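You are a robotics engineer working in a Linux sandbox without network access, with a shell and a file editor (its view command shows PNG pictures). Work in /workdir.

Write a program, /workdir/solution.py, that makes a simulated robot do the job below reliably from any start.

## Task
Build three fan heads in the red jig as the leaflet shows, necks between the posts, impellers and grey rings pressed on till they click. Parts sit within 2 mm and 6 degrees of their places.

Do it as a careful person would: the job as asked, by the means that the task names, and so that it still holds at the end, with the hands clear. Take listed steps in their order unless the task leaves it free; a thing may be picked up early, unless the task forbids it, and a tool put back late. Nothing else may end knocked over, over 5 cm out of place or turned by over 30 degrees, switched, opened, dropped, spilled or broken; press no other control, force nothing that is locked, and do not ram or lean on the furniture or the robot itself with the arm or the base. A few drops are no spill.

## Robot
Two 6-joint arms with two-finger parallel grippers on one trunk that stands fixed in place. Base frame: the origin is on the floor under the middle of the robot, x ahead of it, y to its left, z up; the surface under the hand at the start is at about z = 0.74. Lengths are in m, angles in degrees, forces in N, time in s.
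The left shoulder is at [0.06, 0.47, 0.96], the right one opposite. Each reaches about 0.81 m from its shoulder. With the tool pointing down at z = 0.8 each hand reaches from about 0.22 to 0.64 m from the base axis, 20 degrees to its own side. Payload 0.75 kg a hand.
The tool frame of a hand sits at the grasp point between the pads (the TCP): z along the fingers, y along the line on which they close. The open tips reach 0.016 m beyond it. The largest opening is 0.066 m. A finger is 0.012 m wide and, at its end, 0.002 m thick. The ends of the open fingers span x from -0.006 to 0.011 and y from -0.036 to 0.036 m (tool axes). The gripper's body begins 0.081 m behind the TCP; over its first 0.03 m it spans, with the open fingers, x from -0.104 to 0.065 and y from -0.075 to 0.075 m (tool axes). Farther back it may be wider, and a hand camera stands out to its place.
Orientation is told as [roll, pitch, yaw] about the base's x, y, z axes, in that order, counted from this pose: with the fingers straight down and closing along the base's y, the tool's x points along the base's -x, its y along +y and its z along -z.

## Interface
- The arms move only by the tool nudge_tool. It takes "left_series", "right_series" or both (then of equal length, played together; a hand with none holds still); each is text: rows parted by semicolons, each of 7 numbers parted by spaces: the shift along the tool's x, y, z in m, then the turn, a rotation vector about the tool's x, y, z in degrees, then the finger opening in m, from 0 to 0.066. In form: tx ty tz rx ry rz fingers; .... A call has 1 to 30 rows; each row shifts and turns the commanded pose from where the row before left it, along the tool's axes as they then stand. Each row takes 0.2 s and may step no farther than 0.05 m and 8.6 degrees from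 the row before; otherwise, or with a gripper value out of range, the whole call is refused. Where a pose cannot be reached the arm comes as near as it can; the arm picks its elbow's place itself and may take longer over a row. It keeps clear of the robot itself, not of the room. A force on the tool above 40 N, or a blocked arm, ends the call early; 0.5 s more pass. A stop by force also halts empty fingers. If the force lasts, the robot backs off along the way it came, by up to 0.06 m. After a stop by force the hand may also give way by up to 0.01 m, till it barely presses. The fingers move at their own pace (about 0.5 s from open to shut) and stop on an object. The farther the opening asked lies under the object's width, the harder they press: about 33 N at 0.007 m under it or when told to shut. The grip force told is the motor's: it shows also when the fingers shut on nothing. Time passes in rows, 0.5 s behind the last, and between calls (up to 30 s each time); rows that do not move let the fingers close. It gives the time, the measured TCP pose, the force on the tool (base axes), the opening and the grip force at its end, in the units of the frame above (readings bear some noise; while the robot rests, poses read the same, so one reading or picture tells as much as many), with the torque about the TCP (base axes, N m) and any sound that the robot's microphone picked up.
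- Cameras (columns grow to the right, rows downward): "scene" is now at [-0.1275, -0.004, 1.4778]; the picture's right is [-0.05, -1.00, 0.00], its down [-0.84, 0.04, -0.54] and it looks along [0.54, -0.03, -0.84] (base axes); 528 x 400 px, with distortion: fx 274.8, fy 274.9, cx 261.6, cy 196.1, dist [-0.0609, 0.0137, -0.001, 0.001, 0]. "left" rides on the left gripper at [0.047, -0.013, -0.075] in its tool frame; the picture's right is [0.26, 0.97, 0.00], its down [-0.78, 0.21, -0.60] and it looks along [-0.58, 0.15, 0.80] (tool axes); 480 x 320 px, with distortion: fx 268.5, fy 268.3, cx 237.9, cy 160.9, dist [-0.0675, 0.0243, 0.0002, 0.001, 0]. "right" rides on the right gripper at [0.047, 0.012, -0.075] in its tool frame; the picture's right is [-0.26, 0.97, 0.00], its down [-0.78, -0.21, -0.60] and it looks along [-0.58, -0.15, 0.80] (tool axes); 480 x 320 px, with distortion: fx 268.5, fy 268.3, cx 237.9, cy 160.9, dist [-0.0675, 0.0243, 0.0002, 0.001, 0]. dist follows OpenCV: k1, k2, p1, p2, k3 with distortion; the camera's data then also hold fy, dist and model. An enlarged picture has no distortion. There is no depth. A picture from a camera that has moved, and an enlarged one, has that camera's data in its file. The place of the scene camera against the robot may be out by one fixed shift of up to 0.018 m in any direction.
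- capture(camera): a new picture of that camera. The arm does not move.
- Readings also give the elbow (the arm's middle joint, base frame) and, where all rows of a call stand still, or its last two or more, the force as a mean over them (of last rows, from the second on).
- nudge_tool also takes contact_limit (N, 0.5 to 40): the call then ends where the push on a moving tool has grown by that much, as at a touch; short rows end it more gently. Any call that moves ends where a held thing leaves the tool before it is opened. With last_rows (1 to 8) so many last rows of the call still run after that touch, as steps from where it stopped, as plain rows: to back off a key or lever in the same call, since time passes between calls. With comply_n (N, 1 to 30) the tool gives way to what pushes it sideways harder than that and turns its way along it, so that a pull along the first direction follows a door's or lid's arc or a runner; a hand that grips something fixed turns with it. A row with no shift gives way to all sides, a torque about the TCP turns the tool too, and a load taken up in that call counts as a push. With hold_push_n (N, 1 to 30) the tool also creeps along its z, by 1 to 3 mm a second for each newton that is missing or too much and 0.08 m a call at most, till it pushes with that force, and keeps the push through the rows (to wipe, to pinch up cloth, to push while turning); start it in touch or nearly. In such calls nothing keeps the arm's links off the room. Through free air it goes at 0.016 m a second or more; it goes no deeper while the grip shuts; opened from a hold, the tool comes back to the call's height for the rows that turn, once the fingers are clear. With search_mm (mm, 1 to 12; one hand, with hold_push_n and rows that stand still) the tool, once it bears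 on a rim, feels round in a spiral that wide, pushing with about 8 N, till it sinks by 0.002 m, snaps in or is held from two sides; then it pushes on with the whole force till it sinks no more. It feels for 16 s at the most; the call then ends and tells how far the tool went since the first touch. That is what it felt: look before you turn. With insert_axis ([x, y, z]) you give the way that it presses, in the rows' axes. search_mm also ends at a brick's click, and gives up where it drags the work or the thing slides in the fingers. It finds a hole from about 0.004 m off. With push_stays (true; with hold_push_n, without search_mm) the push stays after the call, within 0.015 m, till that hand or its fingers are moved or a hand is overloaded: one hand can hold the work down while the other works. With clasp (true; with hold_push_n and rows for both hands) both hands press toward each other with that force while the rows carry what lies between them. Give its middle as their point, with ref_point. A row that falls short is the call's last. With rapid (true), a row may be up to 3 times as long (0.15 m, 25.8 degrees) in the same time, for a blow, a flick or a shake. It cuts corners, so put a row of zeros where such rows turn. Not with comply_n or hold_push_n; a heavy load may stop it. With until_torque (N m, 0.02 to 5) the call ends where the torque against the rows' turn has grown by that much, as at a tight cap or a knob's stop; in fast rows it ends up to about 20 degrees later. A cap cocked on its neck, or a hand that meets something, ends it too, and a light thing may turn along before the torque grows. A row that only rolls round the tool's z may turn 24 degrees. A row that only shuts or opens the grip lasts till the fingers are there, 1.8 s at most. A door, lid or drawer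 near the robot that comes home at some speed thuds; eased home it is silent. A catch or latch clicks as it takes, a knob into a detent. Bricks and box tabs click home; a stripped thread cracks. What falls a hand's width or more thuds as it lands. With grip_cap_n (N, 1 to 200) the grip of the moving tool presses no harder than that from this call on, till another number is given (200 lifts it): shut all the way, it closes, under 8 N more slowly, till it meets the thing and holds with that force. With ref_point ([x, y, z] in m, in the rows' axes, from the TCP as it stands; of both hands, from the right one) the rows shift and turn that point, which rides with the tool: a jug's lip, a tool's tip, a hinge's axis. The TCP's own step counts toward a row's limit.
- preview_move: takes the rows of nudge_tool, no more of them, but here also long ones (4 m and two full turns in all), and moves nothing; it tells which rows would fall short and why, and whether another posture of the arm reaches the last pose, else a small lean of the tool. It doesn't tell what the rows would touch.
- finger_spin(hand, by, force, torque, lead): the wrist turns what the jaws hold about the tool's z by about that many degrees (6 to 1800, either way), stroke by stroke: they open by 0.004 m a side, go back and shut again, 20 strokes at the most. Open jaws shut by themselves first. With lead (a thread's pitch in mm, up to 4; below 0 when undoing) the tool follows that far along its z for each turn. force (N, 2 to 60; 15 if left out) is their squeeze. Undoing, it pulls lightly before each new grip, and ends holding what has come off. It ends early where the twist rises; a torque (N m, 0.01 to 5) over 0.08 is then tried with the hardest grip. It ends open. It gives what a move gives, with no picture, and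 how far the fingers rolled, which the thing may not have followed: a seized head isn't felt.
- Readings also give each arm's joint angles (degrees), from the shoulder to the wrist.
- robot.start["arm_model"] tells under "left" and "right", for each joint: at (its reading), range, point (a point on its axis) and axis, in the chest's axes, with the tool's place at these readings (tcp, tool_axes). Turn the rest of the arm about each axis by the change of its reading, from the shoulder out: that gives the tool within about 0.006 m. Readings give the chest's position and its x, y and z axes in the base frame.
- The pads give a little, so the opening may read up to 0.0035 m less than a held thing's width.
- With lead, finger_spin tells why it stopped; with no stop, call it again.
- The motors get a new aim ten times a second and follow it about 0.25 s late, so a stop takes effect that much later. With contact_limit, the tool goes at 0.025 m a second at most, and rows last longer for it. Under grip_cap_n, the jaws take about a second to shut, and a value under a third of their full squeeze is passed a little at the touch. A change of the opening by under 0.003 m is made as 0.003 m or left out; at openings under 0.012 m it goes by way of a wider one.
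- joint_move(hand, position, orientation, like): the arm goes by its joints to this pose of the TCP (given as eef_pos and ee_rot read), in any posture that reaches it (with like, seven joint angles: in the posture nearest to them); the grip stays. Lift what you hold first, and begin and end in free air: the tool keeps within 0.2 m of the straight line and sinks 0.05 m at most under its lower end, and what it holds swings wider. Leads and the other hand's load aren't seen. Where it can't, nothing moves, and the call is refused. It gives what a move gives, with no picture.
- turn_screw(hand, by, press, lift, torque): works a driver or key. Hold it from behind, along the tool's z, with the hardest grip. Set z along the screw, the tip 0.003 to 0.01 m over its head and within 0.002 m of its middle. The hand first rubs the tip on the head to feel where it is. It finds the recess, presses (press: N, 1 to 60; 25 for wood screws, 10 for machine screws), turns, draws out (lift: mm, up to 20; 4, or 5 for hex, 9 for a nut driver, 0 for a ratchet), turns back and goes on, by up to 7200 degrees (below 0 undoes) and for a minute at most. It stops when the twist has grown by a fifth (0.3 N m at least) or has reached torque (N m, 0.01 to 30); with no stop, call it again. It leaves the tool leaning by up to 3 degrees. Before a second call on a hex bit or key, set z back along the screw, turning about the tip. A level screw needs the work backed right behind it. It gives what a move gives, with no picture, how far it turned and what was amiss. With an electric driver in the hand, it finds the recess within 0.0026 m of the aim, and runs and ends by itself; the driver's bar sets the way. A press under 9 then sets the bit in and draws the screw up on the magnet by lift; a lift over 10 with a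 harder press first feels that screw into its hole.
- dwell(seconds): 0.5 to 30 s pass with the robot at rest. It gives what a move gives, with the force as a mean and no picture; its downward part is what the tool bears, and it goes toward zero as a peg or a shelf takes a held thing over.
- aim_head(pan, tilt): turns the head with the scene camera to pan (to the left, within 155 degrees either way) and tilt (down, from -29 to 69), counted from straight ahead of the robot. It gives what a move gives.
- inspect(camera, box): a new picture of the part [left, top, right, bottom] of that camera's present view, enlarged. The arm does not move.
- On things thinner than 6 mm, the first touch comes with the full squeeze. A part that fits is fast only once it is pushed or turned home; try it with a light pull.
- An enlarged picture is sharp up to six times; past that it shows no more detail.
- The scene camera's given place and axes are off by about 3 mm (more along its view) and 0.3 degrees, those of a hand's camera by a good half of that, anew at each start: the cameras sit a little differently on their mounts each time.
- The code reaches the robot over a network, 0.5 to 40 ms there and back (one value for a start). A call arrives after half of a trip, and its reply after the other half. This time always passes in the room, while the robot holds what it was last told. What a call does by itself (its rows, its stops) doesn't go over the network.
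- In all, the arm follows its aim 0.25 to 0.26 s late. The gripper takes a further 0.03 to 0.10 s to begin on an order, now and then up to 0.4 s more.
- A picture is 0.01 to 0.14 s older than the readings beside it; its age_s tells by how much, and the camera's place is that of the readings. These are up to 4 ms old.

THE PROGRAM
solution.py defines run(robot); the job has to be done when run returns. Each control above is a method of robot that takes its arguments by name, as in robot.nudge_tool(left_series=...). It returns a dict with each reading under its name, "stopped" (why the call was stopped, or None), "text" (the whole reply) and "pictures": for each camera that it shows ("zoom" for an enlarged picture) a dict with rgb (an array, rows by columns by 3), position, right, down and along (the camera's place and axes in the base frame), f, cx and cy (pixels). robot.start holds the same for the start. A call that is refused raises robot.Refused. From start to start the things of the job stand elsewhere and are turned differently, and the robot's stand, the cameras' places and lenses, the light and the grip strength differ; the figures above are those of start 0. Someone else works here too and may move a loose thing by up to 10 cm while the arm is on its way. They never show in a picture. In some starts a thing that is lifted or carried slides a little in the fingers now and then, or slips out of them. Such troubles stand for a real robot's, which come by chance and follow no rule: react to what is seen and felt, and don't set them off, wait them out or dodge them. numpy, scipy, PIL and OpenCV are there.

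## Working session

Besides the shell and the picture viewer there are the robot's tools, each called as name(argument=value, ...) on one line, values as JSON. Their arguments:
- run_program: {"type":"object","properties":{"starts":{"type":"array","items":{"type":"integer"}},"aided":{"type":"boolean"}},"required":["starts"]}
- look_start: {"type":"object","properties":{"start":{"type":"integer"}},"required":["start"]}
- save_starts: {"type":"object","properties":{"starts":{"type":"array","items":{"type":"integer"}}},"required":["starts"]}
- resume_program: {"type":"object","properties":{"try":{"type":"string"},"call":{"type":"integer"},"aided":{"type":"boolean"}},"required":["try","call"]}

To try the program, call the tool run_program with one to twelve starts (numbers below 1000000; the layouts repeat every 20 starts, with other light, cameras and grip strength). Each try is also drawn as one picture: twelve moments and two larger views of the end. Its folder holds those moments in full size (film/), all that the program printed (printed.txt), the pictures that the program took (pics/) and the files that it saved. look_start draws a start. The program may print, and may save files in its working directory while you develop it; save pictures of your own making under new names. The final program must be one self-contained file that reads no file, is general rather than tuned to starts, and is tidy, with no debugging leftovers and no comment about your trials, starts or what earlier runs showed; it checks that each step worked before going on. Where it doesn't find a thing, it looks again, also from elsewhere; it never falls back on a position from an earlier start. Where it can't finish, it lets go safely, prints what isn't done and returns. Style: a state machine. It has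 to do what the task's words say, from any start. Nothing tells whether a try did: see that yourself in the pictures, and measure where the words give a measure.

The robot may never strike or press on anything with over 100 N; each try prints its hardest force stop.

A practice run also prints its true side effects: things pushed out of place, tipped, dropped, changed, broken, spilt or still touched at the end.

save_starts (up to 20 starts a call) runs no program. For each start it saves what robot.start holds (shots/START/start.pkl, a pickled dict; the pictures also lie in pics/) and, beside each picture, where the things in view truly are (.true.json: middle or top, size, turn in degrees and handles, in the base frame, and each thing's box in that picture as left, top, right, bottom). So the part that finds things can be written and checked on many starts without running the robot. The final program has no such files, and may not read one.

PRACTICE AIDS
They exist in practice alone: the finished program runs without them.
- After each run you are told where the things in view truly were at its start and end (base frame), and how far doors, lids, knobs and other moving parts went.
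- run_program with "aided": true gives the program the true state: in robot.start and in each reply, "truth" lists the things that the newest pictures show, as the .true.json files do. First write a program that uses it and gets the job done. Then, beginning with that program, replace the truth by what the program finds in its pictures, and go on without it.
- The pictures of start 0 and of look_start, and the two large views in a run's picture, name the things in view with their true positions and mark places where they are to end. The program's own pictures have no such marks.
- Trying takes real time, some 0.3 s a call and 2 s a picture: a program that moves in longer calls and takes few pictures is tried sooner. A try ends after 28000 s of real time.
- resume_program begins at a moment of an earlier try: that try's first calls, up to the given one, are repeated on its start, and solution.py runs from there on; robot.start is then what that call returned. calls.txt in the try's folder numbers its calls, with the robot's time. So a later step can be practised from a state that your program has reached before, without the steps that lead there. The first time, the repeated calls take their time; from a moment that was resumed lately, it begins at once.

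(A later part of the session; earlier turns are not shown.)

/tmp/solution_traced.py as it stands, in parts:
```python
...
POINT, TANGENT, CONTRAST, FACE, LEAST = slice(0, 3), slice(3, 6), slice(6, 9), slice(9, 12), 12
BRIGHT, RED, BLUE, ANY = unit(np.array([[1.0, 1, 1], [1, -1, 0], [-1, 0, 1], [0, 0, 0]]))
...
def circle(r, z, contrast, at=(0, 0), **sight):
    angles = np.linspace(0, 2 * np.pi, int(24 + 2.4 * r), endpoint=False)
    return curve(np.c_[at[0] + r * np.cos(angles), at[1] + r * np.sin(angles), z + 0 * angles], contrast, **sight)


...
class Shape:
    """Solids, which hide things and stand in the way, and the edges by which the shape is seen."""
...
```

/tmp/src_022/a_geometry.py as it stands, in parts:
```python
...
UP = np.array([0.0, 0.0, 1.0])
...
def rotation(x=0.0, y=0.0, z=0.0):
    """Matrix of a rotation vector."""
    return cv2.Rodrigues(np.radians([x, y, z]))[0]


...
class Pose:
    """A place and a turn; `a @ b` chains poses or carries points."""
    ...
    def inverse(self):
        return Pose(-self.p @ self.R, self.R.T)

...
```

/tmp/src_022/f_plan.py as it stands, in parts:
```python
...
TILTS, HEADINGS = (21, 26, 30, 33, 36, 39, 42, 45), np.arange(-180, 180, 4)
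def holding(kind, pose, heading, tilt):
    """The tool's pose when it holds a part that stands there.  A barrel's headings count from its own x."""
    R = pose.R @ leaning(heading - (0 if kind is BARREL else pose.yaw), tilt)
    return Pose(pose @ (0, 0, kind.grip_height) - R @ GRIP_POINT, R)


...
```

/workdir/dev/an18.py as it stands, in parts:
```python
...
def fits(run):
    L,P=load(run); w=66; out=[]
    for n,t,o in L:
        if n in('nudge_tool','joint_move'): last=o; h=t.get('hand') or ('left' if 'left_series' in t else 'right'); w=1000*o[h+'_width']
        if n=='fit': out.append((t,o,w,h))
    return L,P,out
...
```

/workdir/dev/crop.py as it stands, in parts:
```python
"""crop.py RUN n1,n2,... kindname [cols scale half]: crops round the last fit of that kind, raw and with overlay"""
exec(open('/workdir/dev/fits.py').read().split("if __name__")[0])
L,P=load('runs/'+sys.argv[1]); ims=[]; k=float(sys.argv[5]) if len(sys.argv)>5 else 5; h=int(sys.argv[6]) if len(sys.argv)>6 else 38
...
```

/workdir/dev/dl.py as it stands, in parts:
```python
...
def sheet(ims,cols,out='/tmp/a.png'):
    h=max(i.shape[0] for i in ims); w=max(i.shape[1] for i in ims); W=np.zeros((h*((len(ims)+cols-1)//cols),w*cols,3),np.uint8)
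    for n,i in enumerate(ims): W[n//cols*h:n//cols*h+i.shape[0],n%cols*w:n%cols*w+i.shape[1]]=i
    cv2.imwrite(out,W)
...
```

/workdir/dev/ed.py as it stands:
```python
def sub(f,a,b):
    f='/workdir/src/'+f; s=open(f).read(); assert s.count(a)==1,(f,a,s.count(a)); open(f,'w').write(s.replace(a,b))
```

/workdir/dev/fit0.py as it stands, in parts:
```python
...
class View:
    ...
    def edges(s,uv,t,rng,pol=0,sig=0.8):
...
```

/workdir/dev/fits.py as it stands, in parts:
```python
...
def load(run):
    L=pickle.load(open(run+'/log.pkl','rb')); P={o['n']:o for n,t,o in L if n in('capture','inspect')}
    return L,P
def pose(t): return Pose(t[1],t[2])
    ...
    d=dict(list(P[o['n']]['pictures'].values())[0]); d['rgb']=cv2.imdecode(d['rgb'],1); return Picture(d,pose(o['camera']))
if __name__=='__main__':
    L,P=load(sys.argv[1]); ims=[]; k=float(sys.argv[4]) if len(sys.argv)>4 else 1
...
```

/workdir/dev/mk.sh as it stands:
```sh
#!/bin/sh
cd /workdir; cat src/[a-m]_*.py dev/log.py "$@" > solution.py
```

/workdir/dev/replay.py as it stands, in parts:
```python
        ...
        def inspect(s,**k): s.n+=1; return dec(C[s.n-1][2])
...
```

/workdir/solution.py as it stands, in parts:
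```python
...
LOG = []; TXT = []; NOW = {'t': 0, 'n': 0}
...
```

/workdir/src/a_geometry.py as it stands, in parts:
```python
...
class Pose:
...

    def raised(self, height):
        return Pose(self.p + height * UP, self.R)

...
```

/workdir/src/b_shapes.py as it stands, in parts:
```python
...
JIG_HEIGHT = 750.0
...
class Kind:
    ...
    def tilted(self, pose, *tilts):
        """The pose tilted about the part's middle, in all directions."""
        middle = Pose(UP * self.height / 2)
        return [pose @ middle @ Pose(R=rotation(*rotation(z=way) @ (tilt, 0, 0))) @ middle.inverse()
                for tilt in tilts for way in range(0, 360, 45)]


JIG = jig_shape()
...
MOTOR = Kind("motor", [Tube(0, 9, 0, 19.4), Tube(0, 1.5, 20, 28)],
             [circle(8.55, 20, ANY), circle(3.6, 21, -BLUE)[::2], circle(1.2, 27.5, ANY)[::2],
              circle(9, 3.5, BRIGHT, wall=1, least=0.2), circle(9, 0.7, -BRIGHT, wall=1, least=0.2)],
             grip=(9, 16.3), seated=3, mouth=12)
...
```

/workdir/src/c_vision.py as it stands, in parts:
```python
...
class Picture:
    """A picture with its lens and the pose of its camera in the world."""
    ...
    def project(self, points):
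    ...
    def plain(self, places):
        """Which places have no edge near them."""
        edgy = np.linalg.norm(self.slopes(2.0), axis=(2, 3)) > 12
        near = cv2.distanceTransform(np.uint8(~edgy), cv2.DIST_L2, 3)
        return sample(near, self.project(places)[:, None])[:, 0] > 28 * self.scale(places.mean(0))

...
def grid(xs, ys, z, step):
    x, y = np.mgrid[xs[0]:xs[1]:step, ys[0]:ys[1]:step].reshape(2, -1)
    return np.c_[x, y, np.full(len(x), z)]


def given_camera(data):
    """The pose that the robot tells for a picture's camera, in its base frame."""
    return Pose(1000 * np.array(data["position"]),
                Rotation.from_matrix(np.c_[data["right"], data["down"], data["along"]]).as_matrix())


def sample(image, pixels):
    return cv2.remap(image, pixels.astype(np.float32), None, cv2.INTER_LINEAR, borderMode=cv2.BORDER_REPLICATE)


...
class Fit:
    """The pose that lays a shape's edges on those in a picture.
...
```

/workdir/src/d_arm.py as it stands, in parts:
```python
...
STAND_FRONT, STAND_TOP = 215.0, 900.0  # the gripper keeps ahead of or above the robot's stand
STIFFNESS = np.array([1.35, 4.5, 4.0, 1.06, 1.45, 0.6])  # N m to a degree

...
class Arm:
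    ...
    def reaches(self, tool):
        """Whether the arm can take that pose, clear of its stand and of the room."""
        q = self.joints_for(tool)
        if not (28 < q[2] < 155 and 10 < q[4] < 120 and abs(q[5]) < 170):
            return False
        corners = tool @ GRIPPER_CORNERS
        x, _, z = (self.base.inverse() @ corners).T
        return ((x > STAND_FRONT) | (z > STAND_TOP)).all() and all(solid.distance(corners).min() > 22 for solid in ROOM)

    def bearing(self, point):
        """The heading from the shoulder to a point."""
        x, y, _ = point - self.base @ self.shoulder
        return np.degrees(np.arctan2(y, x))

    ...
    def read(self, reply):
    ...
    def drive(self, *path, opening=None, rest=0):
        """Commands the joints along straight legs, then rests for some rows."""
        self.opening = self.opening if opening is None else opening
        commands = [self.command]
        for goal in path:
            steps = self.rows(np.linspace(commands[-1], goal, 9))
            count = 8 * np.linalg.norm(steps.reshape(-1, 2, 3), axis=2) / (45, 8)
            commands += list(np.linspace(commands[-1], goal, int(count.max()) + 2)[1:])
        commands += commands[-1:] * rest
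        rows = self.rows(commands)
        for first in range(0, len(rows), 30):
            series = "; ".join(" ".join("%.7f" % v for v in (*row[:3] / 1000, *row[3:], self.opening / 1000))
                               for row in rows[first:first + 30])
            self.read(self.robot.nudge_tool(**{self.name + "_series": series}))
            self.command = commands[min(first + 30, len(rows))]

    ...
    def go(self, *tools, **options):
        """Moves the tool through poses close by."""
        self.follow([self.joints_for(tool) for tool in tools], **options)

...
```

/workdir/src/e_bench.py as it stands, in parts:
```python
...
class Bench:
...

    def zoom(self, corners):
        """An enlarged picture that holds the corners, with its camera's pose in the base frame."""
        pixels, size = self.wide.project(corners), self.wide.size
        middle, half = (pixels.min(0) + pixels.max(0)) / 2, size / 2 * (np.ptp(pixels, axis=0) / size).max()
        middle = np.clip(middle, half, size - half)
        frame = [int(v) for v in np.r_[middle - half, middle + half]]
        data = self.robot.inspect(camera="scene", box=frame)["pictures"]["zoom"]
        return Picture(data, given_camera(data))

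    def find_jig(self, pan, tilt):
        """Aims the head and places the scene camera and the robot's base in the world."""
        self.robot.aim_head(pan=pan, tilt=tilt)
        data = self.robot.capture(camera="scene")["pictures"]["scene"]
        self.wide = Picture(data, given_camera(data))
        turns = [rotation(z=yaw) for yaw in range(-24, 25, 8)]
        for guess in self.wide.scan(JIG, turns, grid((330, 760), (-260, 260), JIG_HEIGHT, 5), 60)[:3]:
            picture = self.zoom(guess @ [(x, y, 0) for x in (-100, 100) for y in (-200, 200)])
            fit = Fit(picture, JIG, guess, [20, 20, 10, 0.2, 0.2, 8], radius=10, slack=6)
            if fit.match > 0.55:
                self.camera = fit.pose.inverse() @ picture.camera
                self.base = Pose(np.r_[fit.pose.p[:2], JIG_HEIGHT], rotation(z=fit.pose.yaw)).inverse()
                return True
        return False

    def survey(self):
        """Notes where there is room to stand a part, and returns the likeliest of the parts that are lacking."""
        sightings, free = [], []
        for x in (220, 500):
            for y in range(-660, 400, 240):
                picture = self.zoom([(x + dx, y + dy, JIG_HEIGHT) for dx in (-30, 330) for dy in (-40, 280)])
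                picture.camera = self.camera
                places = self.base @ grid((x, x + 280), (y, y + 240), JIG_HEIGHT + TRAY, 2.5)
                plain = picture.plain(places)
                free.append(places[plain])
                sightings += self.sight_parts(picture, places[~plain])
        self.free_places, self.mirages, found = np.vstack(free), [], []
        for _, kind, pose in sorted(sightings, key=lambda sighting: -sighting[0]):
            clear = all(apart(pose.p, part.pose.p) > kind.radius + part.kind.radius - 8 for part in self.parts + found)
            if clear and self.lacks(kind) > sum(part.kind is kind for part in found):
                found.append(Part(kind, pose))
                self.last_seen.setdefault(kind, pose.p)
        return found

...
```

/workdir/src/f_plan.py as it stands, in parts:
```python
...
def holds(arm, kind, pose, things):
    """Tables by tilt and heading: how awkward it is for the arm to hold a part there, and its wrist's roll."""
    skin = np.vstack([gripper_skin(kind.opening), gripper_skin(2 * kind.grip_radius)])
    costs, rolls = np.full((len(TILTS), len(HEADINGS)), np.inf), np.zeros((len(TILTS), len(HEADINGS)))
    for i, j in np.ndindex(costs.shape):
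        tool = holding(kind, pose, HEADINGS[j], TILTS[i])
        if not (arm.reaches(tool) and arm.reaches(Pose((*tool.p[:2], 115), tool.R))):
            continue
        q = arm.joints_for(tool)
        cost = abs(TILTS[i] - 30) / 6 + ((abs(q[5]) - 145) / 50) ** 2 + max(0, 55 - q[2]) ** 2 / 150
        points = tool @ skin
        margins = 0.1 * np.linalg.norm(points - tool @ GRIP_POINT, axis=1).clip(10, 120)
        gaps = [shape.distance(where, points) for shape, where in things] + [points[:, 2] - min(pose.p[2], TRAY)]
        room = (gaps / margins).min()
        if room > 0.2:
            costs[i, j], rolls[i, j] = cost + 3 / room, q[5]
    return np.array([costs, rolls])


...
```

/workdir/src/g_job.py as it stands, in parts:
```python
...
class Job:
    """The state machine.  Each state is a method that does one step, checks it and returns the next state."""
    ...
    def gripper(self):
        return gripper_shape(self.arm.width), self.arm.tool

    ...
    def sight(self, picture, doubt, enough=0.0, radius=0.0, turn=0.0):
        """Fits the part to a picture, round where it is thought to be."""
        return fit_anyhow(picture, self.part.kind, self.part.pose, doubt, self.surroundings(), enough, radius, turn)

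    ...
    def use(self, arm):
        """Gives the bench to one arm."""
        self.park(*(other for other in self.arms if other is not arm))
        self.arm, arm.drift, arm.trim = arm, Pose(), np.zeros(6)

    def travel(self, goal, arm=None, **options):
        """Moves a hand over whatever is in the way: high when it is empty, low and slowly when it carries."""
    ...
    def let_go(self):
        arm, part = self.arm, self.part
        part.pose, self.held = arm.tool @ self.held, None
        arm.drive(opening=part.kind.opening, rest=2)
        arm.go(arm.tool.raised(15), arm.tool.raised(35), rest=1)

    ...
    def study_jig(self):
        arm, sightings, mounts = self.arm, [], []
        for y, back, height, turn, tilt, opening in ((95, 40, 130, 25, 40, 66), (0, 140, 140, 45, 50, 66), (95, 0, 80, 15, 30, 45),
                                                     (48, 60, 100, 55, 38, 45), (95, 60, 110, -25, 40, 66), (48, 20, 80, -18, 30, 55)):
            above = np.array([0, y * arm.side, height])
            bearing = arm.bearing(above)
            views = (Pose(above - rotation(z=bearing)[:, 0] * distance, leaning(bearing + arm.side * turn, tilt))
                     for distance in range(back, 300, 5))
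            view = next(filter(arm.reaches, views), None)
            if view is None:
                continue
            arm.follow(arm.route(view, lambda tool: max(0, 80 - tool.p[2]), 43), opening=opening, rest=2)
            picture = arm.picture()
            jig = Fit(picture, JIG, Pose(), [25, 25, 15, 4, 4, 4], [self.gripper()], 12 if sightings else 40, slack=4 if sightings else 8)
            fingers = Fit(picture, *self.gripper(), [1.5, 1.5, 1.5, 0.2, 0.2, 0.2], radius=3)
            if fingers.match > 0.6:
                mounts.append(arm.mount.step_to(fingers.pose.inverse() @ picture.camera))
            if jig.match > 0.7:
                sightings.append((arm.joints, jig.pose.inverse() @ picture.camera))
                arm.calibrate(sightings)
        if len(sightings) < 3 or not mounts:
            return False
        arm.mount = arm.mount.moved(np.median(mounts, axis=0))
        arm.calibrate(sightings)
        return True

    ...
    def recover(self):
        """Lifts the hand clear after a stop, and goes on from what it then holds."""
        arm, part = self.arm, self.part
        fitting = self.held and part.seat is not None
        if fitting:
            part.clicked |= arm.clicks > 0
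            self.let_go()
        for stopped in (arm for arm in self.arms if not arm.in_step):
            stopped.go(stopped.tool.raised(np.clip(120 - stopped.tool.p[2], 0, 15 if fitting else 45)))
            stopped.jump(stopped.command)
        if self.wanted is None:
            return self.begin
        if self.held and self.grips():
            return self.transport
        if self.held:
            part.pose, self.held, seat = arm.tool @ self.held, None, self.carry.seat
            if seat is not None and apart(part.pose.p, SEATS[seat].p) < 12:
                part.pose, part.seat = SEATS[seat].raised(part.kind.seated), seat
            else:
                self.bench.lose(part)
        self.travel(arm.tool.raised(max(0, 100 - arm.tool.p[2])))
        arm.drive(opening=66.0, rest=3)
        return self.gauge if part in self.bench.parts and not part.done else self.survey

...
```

```bash
cd /workdir && cp -r src /tmp/src_024 && python3 - <<'EOF'
exec(open('/workdir/dev/ed.py').read())
sub('g_job.py','''            jig = Fit(picture, JIG, Pose(), [25, 25, 15, 4, 4, 4], [self.gripper()], 12 if sightings else 40, slack=4 if sightings else 8)
''','''            if sightings:
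                jig = Fit(picture, JIG, Pose(), [25, 25, 15, 4, 4, 4], [self.gripper()], 12, slack=4)
            else:
                starts = [Pose().swung(view.p, rotation(z=yaw)) for yaw in range(-15, 16, 3)]
                jig = Fit(picture, JIG, Pose(), [25, 25, 15, 6, 6, 6], [self.gripper()], 40, starts, 8)
''')
sub('a_geometry.py','''    def raised(self, height):''','''    def swung(self, point, turn):
        """Turned about a point, in the outer axes."""
        return Pose(point + turn @ (self.p - point), turn @ self.R)

    def raised(self, height):''')
sub('b_shapes.py','''        middle = Pose(UP * self.height / 2)
        return [pose @ middle @ Pose(R=rotation(*rotation(z=way) @ (tilt, 0, 0))) @ middle.inverse()
                for tilt in tilts for way in range(0, 360, 45)]''','''        return [pose.swung(pose @ (0, 0, self.height / 2), rotation(*rotation(z=way) @ (tilt, 0, 0)))
                for tilt in tilts for way in range(0, 360, 45)]''')
sub('d_arm.py','''STIFFNESS =''','''SHOULDER_END = 69.8  # the farthest that the second joint can be commanded; it sags a little beyond
STIFFNESS =''')
sub('d_arm.py','''if not (28 < q[2] < 155 and''','''if not (q[1] < SHOULDER_END + 1.5 and 28 < q[2] < 155 and''')
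sub('d_arm.py','''        for goal in path:
            steps =''','''        for goal in np.reshape(path, (-1, 6)):
            goal[1] = min(goal[1], SHOULDER_END)
            steps =''')
sub('f_plan.py','''        cost = abs(TILTS[i] - 30) / 6 + ((abs(q[5]) - 145) / 50) ** 2 + max(0, 55 - q[2]) ** 2 / 150
''','''        cost = abs(TILTS[i] - 30) / 6 + ((abs(q[5]) - 145) / 50) ** 2
        cost += max(0, q[1] - 63) ** 2 / 8 + max(0, 55 - q[2]) ** 2 / 150
''')
sub('g_job.py','''            part.clicked |= arm.clicks > 0
            self.let_go()
''','''            part.clicked |= arm.clicks > 0
            if part.clicked or (arm.tool @ self.held).p[2] < part.kind.seated + part.kind.leeway:
                self.let_go()
            else:
                part.seat = None
''')
sub('e_bench.py','''    def zoom(self, corners):
        """An enlarged picture that holds the corners, with its camera's pose in the base frame."""
        pixels, size = self.wide.project(corners), self.wide.size
        middle, half = (pixels.min(0) + pixels.max(0)) / 2, size / 2 * (np.ptp(pixels, axis=0) / size).max()
        middle = np.clip(middle, half, size - half)
        frame = [int(v) for v in np.r_[middle - half, middle + half]]
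        data = self.robot.inspect(camera="scene", box=frame)["pictures"]["zoom"]
        return Picture(data, given_camera(data))

''','')
sub('e_bench.py','''self.zoom(guess @''','''enlarge(self.robot, "scene", self.wide, guess @''')
sub('e_bench.py','''                picture = self.zoom([(x + dx, y + dy, JIG_HEIGHT) for dx in (-30, 330) for dy in (-40, 280)])
''','''                corners = [(x + dx, y + dy, JIG_HEIGHT) for dx in (-30, 330) for dy in (-40, 280)]
                picture = enlarge(self.robot, "scene", self.wide, corners)
''')
sub('c_vision.py','''def sample(image, pixels):''','''def enlarge(robot, name, picture, points):
    """A new, enlarged picture of that part of a camera's picture which holds the points."""
    pixels, size = picture.project(points), picture.size
    half = size / 2 * np.clip((np.ptp(pixels, axis=0) / size).max(), 1 / 6, 1)
    middle = np.clip((pixels.min(0) + pixels.max(0)) / 2, half, size - half)
    frame = [int(v) for v in np.r_[middle - half, middle + half]]
    return Picture(robot.inspect(camera=name, box=frame)["pictures"]["zoom"], picture.camera)


def sample(image, pixels):''')
EOF
python3 - <<'EOF'
import pickle,numpy as np
L=pickle.load(open('/workdir/runs/024_start56/log.pkl','rb'))
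for n,t,o in L[:12]:
    if n in('capture','inspect'):
        p=list(o['pictures'].values())[0]; print(n,t,p['position'],p['right'],p['along'],p['f'])
EOF
cat > dev/x7.py <<'EOF'
def _choose(s):
    out=[]; rng=np.random.default_rng(1)
    arm=s.arms[1]; s.use(arm)
    for part in [p for p in s.bench.parts if p.kind is MOTOR]:
        s.part=part; first=True
        for tilt,turn in ((30,0),(21,15),(12,0),(39,-15),(48,10)):
            tool=holding(MOTOR,part.pose,arm.bearing(part.pose.p)+turn-15,tilt).raised(8)
            if not arm.reaches(tool): continue
            if first: s.travel(tool.raised(20),opening=40.0); first=False
            arm.go(tool,rest=1)
            pic=arm.picture(); fit=s.sight(pic,[8,8,1,.5,.5,10],radius=10)
            z=enlarge(s.robot,arm.name,pic,fit.pose@grid((-15,16),(-15,16),20,30))
            out.append((NOW['n'],plain(pic.camera),plain(fit.pose),fit.match))
        arm.go(arm.tool.raised(40))
    LOG.append(('note','motors',out))
    return s.finish
Job.choose=_choose
EOF
sh dev/mk.sh dev/x5.py dev/x7.py && python3 -c "exec(open('/workdir/solution.py').read())"
```

```text
capture {'camera': 'scene'} [-1.1280e-01 -2.0000e-04  1.4964e+00] [-0.0018 -1.      0.    ] [ 0.708  -0.0013 -0.7062] 243.5
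inspect {'camera': 'scene', 'box': [226, 164, 326, 240]} [-1.1280e-01 -2.0000e-04  1.4964e+00] [-0.0017 -1.      0.    ] [ 0.708  -0.0012 -0.7062] 1272.7
capture {'camera': 'left'} [0.5634 0.0769 0.9728] [-0.0329 -0.9856  0.1655] [ 0.0367 -0.1666 -0.9853] 268.5
capture {'camera': 'left'} [0.4657 0.0392 0.9795] [ 0.1027 -0.9848  0.1396] [ 0.2648 -0.1083 -0.9582] 268.5
```

```bash
cd /workdir && python3 - <<'EOF'
exec(open('/workdir/dev/ed.py').read())
sub('d_arm.py','''SHOULDER_END = 69.8  # the farthest that the second joint can be commanded; it sags a little beyond
''','''JOINT_ENDS = np.array([175, 69.8, 178, 175, 126, 175])  # of the commands; the shoulder sags a little beyond
''')
sub('d_arm.py','q[1] < SHOULDER_END + 1.5','q[1] < JOINT_ENDS[1] + 1.5')
sub('d_arm.py','''        for goal in np.reshape(path, (-1, 6)):
            goal[1] = min(goal[1], SHOULDER_END)
''','''        for goal in path:
            goal = np.minimum(goal, JOINT_ENDS)
''')
EOF
sh dev/mk.sh dev/x5.py dev/x7.py && python3 -c "exec(open('/workdir/solution.py').read())"
```

```text
(no output)
```

run_program(starts=[54,56,53,46,49], aided=true)

```text
start 54: the program ran to its end; ended at 148 s after 88 calls; force stops 0; side effects: none; picture: runs/026_start54/film.png
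truly, at the start (base frame, m): rear grille middle [0.471, 0.204, 0.752], turned -82.0 degrees; small motor middle [0.424, -0.348, 0.758], turned 50.0 degrees; head barrel middle [0.383, 0.211, 0.762], turned -99.0 degrees; circuit board carrier middle [0.573, -0.303, 0.752], turned -176.0 degrees; rear grille middle [0.478, 0.298, 0.752], turned -60.0 degrees; small motor middle [0.449, -0.434, 0.758], turned 60.0 degrees; head barrel middle [0.387, 0.3, 0.762], turned -94.0 degrees; circuit board carrier middle [0.598, -0.389, 0.752], turned 3.0 degrees; rear grille middle [0.481, 0.386, 0.752], turned 108.0 degrees; small motor middle [0.475, -0.522, 0.758], turned -48.0 degrees; head barrel middle [0.389, 0.388, 0.762], turned -88.0 degrees; circuit board carrier middle [0.621, -0.474, 0.752], turned -50.0 degrees; black impeller middle [0.49, -0.331, 0.752], turned 111.0 degrees; grey front ring middle [0.558, 0.205, 0.75], turned -123.0 degrees; black impeller middle [0.52, -0.414, 0.752], turned 180.0 degrees; grey front ring middle [0.561, 0.292, 0.75], turned -98.0 degrees
truly, at the end (base frame, m): rear grille middle [0.471, 0.204, 0.752], turned -82.0 degrees; small motor middle [0.425, -0.36, 0.758], turned 46.0 degrees; head barrel middle [0.383, 0.211, 0.762], turned -99.0 degrees; circuit board carrier middle [0.573, -0.303, 0.752], turned -176.0 degrees; rear grille middle [0.478, 0.298, 0.752], turned -60.0 degrees; small motor middle [0.45, -0.449, 0.758], turned 58.0 degrees; head barrel middle [0.387, 0.3, 0.762], turned -94.0 degrees; circuit board carrier middle [0.598, -0.389, 0.752], turned 3.0 degrees; rear grille middle [0.481, 0.386, 0.752], turned 108.0 degrees; small motor middle [0.475, -0.539, 0.758], turned -49.0 degrees; head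 barrel middle [0.389, 0.388, 0.762], turned -88.0 degrees; circuit board carrier middle [0.621, -0.475, 0.752], turned -50.0 degrees; black impeller middle [0.49, -0.331, 0.752], turned 111.0 degrees; grey front ring middle [0.558, 0.205, 0.75], turned -123.0 degrees; black impeller middle [0.52, -0.415, 0.752], turned 180.0 degrees; grey front ring middle [0.561, 0.292, 0.75], turned -98.0 degrees
Not done: rear grille of head 1, rear grille of head 2, rear grille of head 3, motor of head 1, motor of head 2, motor of head 3, impeller of head 1, impeller of head 2, impeller of head 3, barrel of head 1, barrel of head 2, barrel of head 3, circuit board carrier of head 1, circuit board carrier of head 2, circuit board carrier of head 3, grey ring of head 1, grey ring of head 2, grey ring of head 3
real 145 cpu 21 calls 88

start 56: the program ran to its end; ended at 152 s after 84 calls; force stops 0; side effects: none; picture: runs/026_start56/film.png
truly, at the start (base frame, m): rear grille middle [0.57, 0.172, 0.752], turned -57.0 degrees; small motor middle [0.467, -0.349, 0.758], turned 39.0 degrees; head barrel middle [0.488, 0.14, 0.762], turned -73.0 degrees; circuit board carrier middle [0.621, -0.334, 0.752], turned 173.0 degrees; rear grille middle [0.536, 0.26, 0.752], turned -34.0 degrees; small motor middle [0.474, -0.438, 0.758], turned 48.0 degrees; head barrel middle [0.453, 0.222, 0.762], turned -68.0 degrees; circuit board carrier middle [0.629, -0.423, 0.752], turned -8.0 degrees; rear grille middle [0.5, 0.34, 0.752], turned 134.0 degrees; small motor middle [0.483, -0.53, 0.758], turned -59.0 degrees; head barrel middle [0.417, 0.302, 0.762], turned -62.0 degrees; circuit board carrier middle [0.635, -0.512, 0.752], turned -62.0 degrees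; black impeller middle [0.535, -0.345, 0.752], turned 100.0 degrees; grey front ring middle [0.648, 0.211, 0.75], turned -97.0 degrees; black impeller middle [0.548, -0.433, 0.752], turned 169.0 degrees; grey front ring middle [0.613, 0.29, 0.75], turned -72.0 degrees
truly, at the end (base frame, m): rear grille middle [0.57, 0.172, 0.752], turned -57.0 degrees; small motor middle [0.472, -0.366, 0.758], turned 30.0 degrees; head barrel middle [0.488, 0.14, 0.762], turned -73.0 degrees; circuit board carrier middle [0.621, -0.334, 0.752], turned 173.0 degrees; rear grille middle [0.536, 0.26, 0.752], turned -34.0 degrees; small motor middle [0.476, -0.449, 0.758], turned 43.0 degrees; head barrel middle [0.453, 0.222, 0.762], turned -68.0 degrees; circuit board carrier middle [0.629, -0.423, 0.752], turned -8.0 degrees; rear grille middle [0.5, 0.34, 0.752], turned 134.0 degrees; small motor middle [0.483, -0.53, 0.758], turned -45.0 degrees; head barrel middle [0.417, 0.302, 0.762], turned -62.0 degrees; circuit board carrier middle [0.635, -0.512, 0.752], turned -62.0 degrees; black impeller middle [0.535, -0.345, 0.752], turned 100.0 degrees; grey front ring middle [0.648, 0.211, 0.75], turned -97.0 degrees; black impeller middle [0.548, -0.433, 0.752], turned 169.0 degrees; grey front ring middle [0.613, 0.29, 0.75], turned -72.0 degrees
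Not done: rear grille of head 1, rear grille of head 2, rear grille of head 3, motor of head 1, motor of head 2, motor of head 3, impeller of head 1, impeller of head 2, impeller of head 3, barrel of head 1, barrel of head 2, barrel of head 3, circuit board carrier of head 1, circuit board carrier of head 2, circuit board carrier of head 3, grey ring of head 1, grey ring of head 2, grey ring of head 3
real 144 cpu 19 calls 84

start 53: the program ran to its end; ended at 140 s after 80 calls; force stops 0; side effects: none; picture: runs/026_start53/film.png
truly, at the start (base frame, m): rear grille middle [0.58, 0.264, 0.752], turned -57.0 degrees; small motor middle [0.389, -0.237, 0.758], turned 36.0 degrees; head barrel middle [0.498, 0.232, 0.762], turned -74.0 degrees; circuit board carrier middle [0.544, -0.23, 0.752], turned 170.0 degrees; rear grille middle [0.546, 0.352, 0.752], turned -35.0 degrees; small motor middle [0.392, -0.327, 0.758], turned 45.0 degrees; head barrel middle [0.464, 0.314, 0.762], turned -69.0 degrees; circuit board carrier middle [0.548, -0.32, 0.752], turned -11.0 degrees; rear grille middle [0.511, 0.432, 0.752], turned 134.0 degrees; small motor middle [0.397, -0.419, 0.758], turned -62.0 degrees; head barrel middle [0.428, 0.395, 0.762], turned -63.0 degrees; circuit board carrier middle [0.549, -0.408, 0.752], turned -64.0 degrees; black impeller middle [0.457, -0.237, 0.752], turned 97.0 degrees; grey front ring middle [0.659, 0.302, 0.75], turned -97.0 degrees; black impeller middle [0.466, -0.325, 0.752], turned 166.0 degrees; grey front ring middle [0.624, 0.381, 0.75], turned -73.0 degrees
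truly, at the end (base frame, m): rear grille middle [0.58, 0.264, 0.752], turned -57.0 degrees; small motor middle [0.397, -0.249, 0.758], turned 26.0 degrees; head barrel middle [0.498, 0.232, 0.762], turned -74.0 degrees; circuit board carrier middle [0.544, -0.23, 0.752], turned 170.0 degrees; rear grille middle [0.546, 0.352, 0.752], turned -35.0 degrees; small motor middle [0.395, -0.338, 0.758], turned 44.0 degrees; head barrel middle [0.464, 0.314, 0.762], turned -69.0 degrees; circuit board carrier middle [0.548, -0.32, 0.752], turned -11.0 degrees; rear grille middle [0.511, 0.432, 0.752], turned 134.0 degrees; small motor middle [0.383, -0.421, 0.758], turned -76.0 degrees; head barrel middle [0.428, 0.395, 0.762], turned -63.0 degrees; circuit board carrier middle [0.549, -0.408, 0.752], turned -64.0 degrees; black impeller middle [0.457, -0.237, 0.752], turned 97.0 degrees; grey front ring middle [0.659, 0.302, 0.75], turned -97.0 degrees; black impeller middle [0.466, -0.325, 0.752], turned 166.0 degrees; grey front ring middle [0.624, 0.381, 0.75], turned -73.0 degrees
Not done: rear grille of head 1, rear grille of head 2, rear grille of head 3, motor of head 1, motor of head 2, motor of head 3, impeller of head 1, impeller of head 2, impeller of head 3, barrel of head 1, barrel of head 2, barrel of head 3, circuit board carrier of head 1, circuit board carrier of head 2, circuit board carrier of head 3, grey ring of head 1, grey ring of head 2, grey ring of head 3
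real 138 cpu 20 calls 80

start 46: the program ran to its end; ended at 144 s after 85 calls; force stops 0; side effects: none; picture: runs/026_start46/film.png
truly, at the start (base frame, m): rear grille middle [0.439, 0.196, 0.752], turned -94.0 degrees; small motor middle [0.391, -0.385, 0.758], turned 63.0 degrees; head barrel middle [0.354, 0.221, 0.762], turned -111.0 degrees; circuit board carrier middle [0.526, -0.309, 0.752], turned -163.0 degrees; rear grille middle [0.465, 0.287, 0.752], turned -72.0 degrees; small motor middle [0.434, -0.464, 0.758], turned 72.0 degrees; head barrel middle [0.376, 0.307, 0.762], turned -106.0 degrees; circuit board carrier middle [0.569, -0.388, 0.752], turned 15.0 degrees; rear grille middle [0.485, 0.372, 0.752], turned 97.0 degrees; small motor middle [0.478, -0.544, 0.758], turned -36.0 degrees; head barrel middle [0.396, 0.393, 0.762], turned -100.0 degrees; circuit board carrier middle [0.61, -0.466, 0.752], turned -38.0 degrees; black impeller middle [0.452, -0.354, 0.752], turned 124.0 degrees; grey front ring middle [0.524, 0.18, 0.75], turned -134.0 degrees; black impeller middle [0.498, -0.43, 0.752], turned -168.0 degrees; grey front ring middle [0.545, 0.263, 0.75], turned -110.0 degrees
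truly, at the end (base frame, m): rear grille middle [0.439, 0.196, 0.752], turned -94.0 degrees; small motor middle [0.389, -0.411, 0.758], turned 65.0 degrees; head barrel middle [0.354, 0.221, 0.762], turned -111.0 degrees; circuit board carrier middle [0.526, -0.309, 0.752], turned -163.0 degrees; rear grille middle [0.465, 0.287, 0.752], turned -72.0 degrees; small motor middle [0.431, -0.477, 0.758], turned 74.0 degrees; head barrel middle [0.376, 0.307, 0.762], turned -106.0 degrees; circuit board carrier middle [0.569, -0.388, 0.752], turned 15.0 degrees; rear grille middle [0.485, 0.372, 0.752], turned 97.0 degrees; small motor middle [0.469, -0.554, 0.758], turned -45.0 degrees; head barrel middle [0.396, 0.393, 0.762], turned -100.0 degrees; circuit board carrier middle [0.61, -0.466, 0.752], turned -38.0 degrees; black impeller middle [0.452, -0.354, 0.752], turned 124.0 degrees; grey front ring middle [0.524, 0.18, 0.75], turned -134.0 degrees; black impeller middle [0.498, -0.43, 0.752], turned -168.0 degrees; grey front ring middle [0.545, 0.263, 0.75], turned -110.0 degrees
Not done: rear grille of head 1, rear grille of head 2, rear grille of head 3, motor of head 1, motor of head 2, motor of head 3, impeller of head 1, impeller of head 2, impeller of head 3, barrel of head 1, barrel of head 2, barrel of head 3, circuit board carrier of head 1, circuit board carrier of head 2, circuit board carrier of head 3, grey ring of head 1, grey ring of head 2, grey ring of head 3
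real 143 cpu 20 calls 85

start 49: the program ran to its end; ended at 142 s after 80 calls; force stops 0; side effects: none; picture: runs/026_start49/film.png
truly, at the start (base frame, m): rear grille middle [0.546, 0.206, 0.752], turned -83.0 degrees; small motor middle [0.416, -0.308, 0.758], turned 33.0 degrees; head barrel middle [0.458, 0.213, 0.762], turned -100.0 degrees; circuit board carrier middle [0.571, -0.311, 0.752], turned 166.0 degrees; rear grille middle [0.555, 0.299, 0.752], turned -61.0 degrees; small motor middle [0.413, -0.398, 0.758], turned 42.0 degrees; head barrel middle [0.464, 0.302, 0.762], turned -95.0 degrees; circuit board carrier middle [0.568, -0.401, 0.752], turned -15.0 degrees; rear grille middle [0.559, 0.387, 0.752], turned 108.0 degrees; small motor middle [0.411, -0.49, 0.758], turned -66.0 degrees; head barrel middle [0.468, 0.39, 0.762], turned -89.0 degrees; circuit board carrier middle [0.564, -0.489, 0.752], turned -68.0 degrees; black impeller middle [0.484, -0.312, 0.752], turned 93.0 degrees; grey front ring middle [0.633, 0.205, 0.75], turned -124.0 degrees; black impeller middle [0.486, -0.401, 0.752], turned 162.0 degrees; grey front ring middle [0.637, 0.291, 0.75], turned -99.0 degrees
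truly, at the end (base frame, m): rear grille middle [0.546, 0.206, 0.752], turned -83.0 degrees; small motor middle [0.419, -0.325, 0.758], turned 29.0 degrees; head barrel middle [0.458, 0.213, 0.762], turned -100.0 degrees; circuit board carrier middle [0.571, -0.311, 0.752], turned 166.0 degrees; rear grille middle [0.555, 0.299, 0.752], turned -61.0 degrees; small motor middle [0.39, -0.403, 0.758], turned 29.0 degrees; head barrel middle [0.464, 0.302, 0.762], turned -95.0 degrees; circuit board carrier middle [0.568, -0.401, 0.752], turned -15.0 degrees; rear grille middle [0.559, 0.387, 0.752], turned 108.0 degrees; small motor middle [0.416, -0.49, 0.753], turned 46.0 degrees; head barrel middle [0.468, 0.39, 0.762], turned -89.0 degrees; circuit board carrier middle [0.564, -0.489, 0.752], turned -68.0 degrees; black impeller middle [0.484, -0.312, 0.752], turned 93.0 degrees; grey front ring middle [0.633, 0.205, 0.75], turned -124.0 degrees; black impeller middle [0.486, -0.401, 0.752], turned 162.0 degrees; grey front ring middle [0.637, 0.291, 0.75], turned -99.0 degrees
Not done: rear grille of head 1, rear grille of head 2, rear grille of head 3, motor of head 1, motor of head 2, motor of head 3, impeller of head 1, impeller of head 2, impeller of head 3, barrel of head 1, barrel of head 2, barrel of head 3, circuit board carrier of head 1, circuit board carrier of head 2, circuit board carrier of head 3, grey ring of head 1, grey ring of head 2, grey ring of head 3
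real 143 cpu 19 calls 80
```

```bash
cd /workdir && export OMP_NUM_THREADS=1 && cat > dev/an26.py <<'EOF'
exec(open('/workdir/dev/fits.py').read().split("if __name__")[0])
def data():
    D=[]
    for r in sorted(glob.glob('/workdir/runs/026_*')):
        L,P=load(r)
        for n,cam,po,m in [o for a,t,o in L if a=='note' and t=='motors'][0]:
            D.append((r[-2:],n,picture(P,dict(n=n,camera=cam)),pose(po),m))
    return D
if __name__=='__main__':
    D=data(); ims=[]
    for r,n,pic,po,m in D:
        im=np.ascontiguousarray(cv2.resize(pic.rgb[:,80:400,::-1].astype(np.uint8),(160,160),interpolation=cv2.INTER_AREA)); cv2.putText(im,'%s %d %.2f'%(r,n,m),(2,12),0,.4,(255,0,0),1); ims.append(im)
    print(len(D)); sheet(ims,10)
EOF
python3 dev/an26.py
```

```text
51
```

View /tmp/a.png

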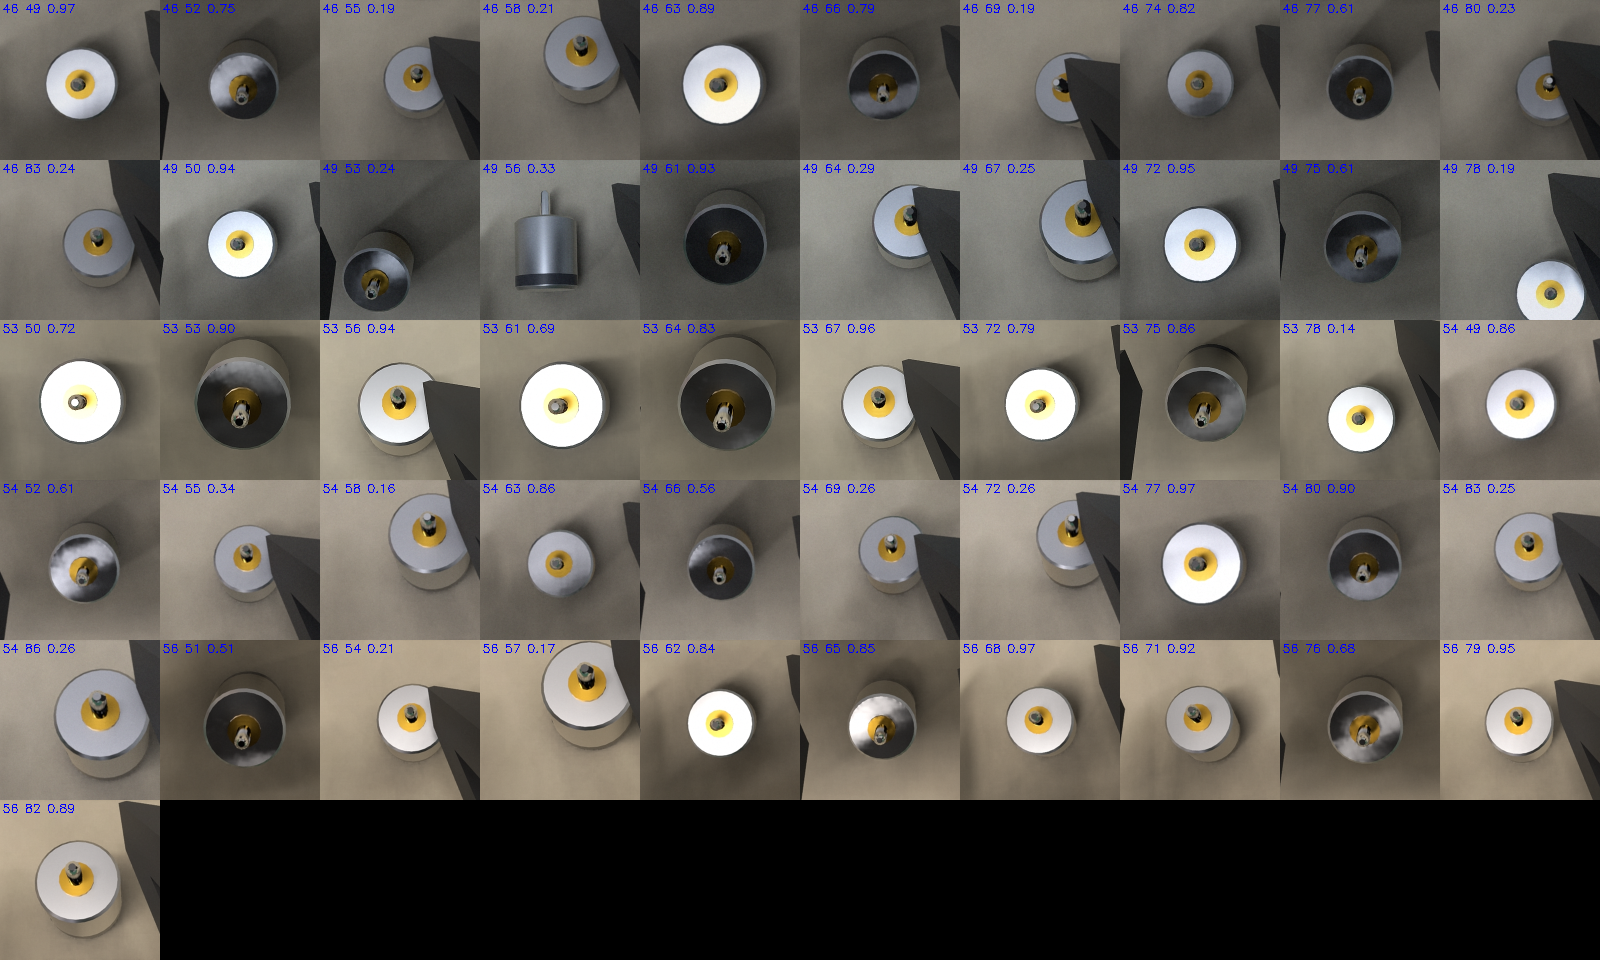

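```bash
cd /workdir && export OMP_NUM_THREADS=1 && cat > dev/an27.py <<'EOF'
exec(open('/workdir/dev/an26.py').read().split("if __name__=='__main__':\n    D=")[0])
D=[d for d in data() if d[4]>.5]
def make(g): return Shape([],[circle(g[0],20,ANY),circle(g[1],g[2],-BLUE),circle(g[3],g[4],ANY),circle(g[5],g[6],ANY)])
g=[8.4,3.6,21.2,1.5,26.5,.7,29]; ims=[]
for r,n,pic,po,m in D[::3]:
    f=Fit(pic,make(g),po,[2,2,2,.01,.01,.01],radius=2)
    u=np.round(pic.project(f.pose@(0,0,23))).astype(int); k=5; h=36
    im=cv2.resize(pic.rgb[u[1]-h:u[1]+h,u[0]-h:u[0]+h,::-1],None,fx=k,fy=k,interpolation=cv2.INTER_CUBIC).clip(0,255).astype(np.uint8).copy()
    for v in pic.project(f.pose@make(g).edges[:,POINT]): cv2.circle(im,tuple(np.round(((v-u+h+.5)*k-.5)*16).astype(int)),14,(255,0,0),-1,cv2.LINE_AA,4)
    cv2.putText(im,'%s %d %.2f'%(r,n,f.match),(2,12),0,.4,(255,0,0),1); ims.append(im)
sheet(ims,4)
EOF
python3 dev/an27.py
```

```text
(no output)
```

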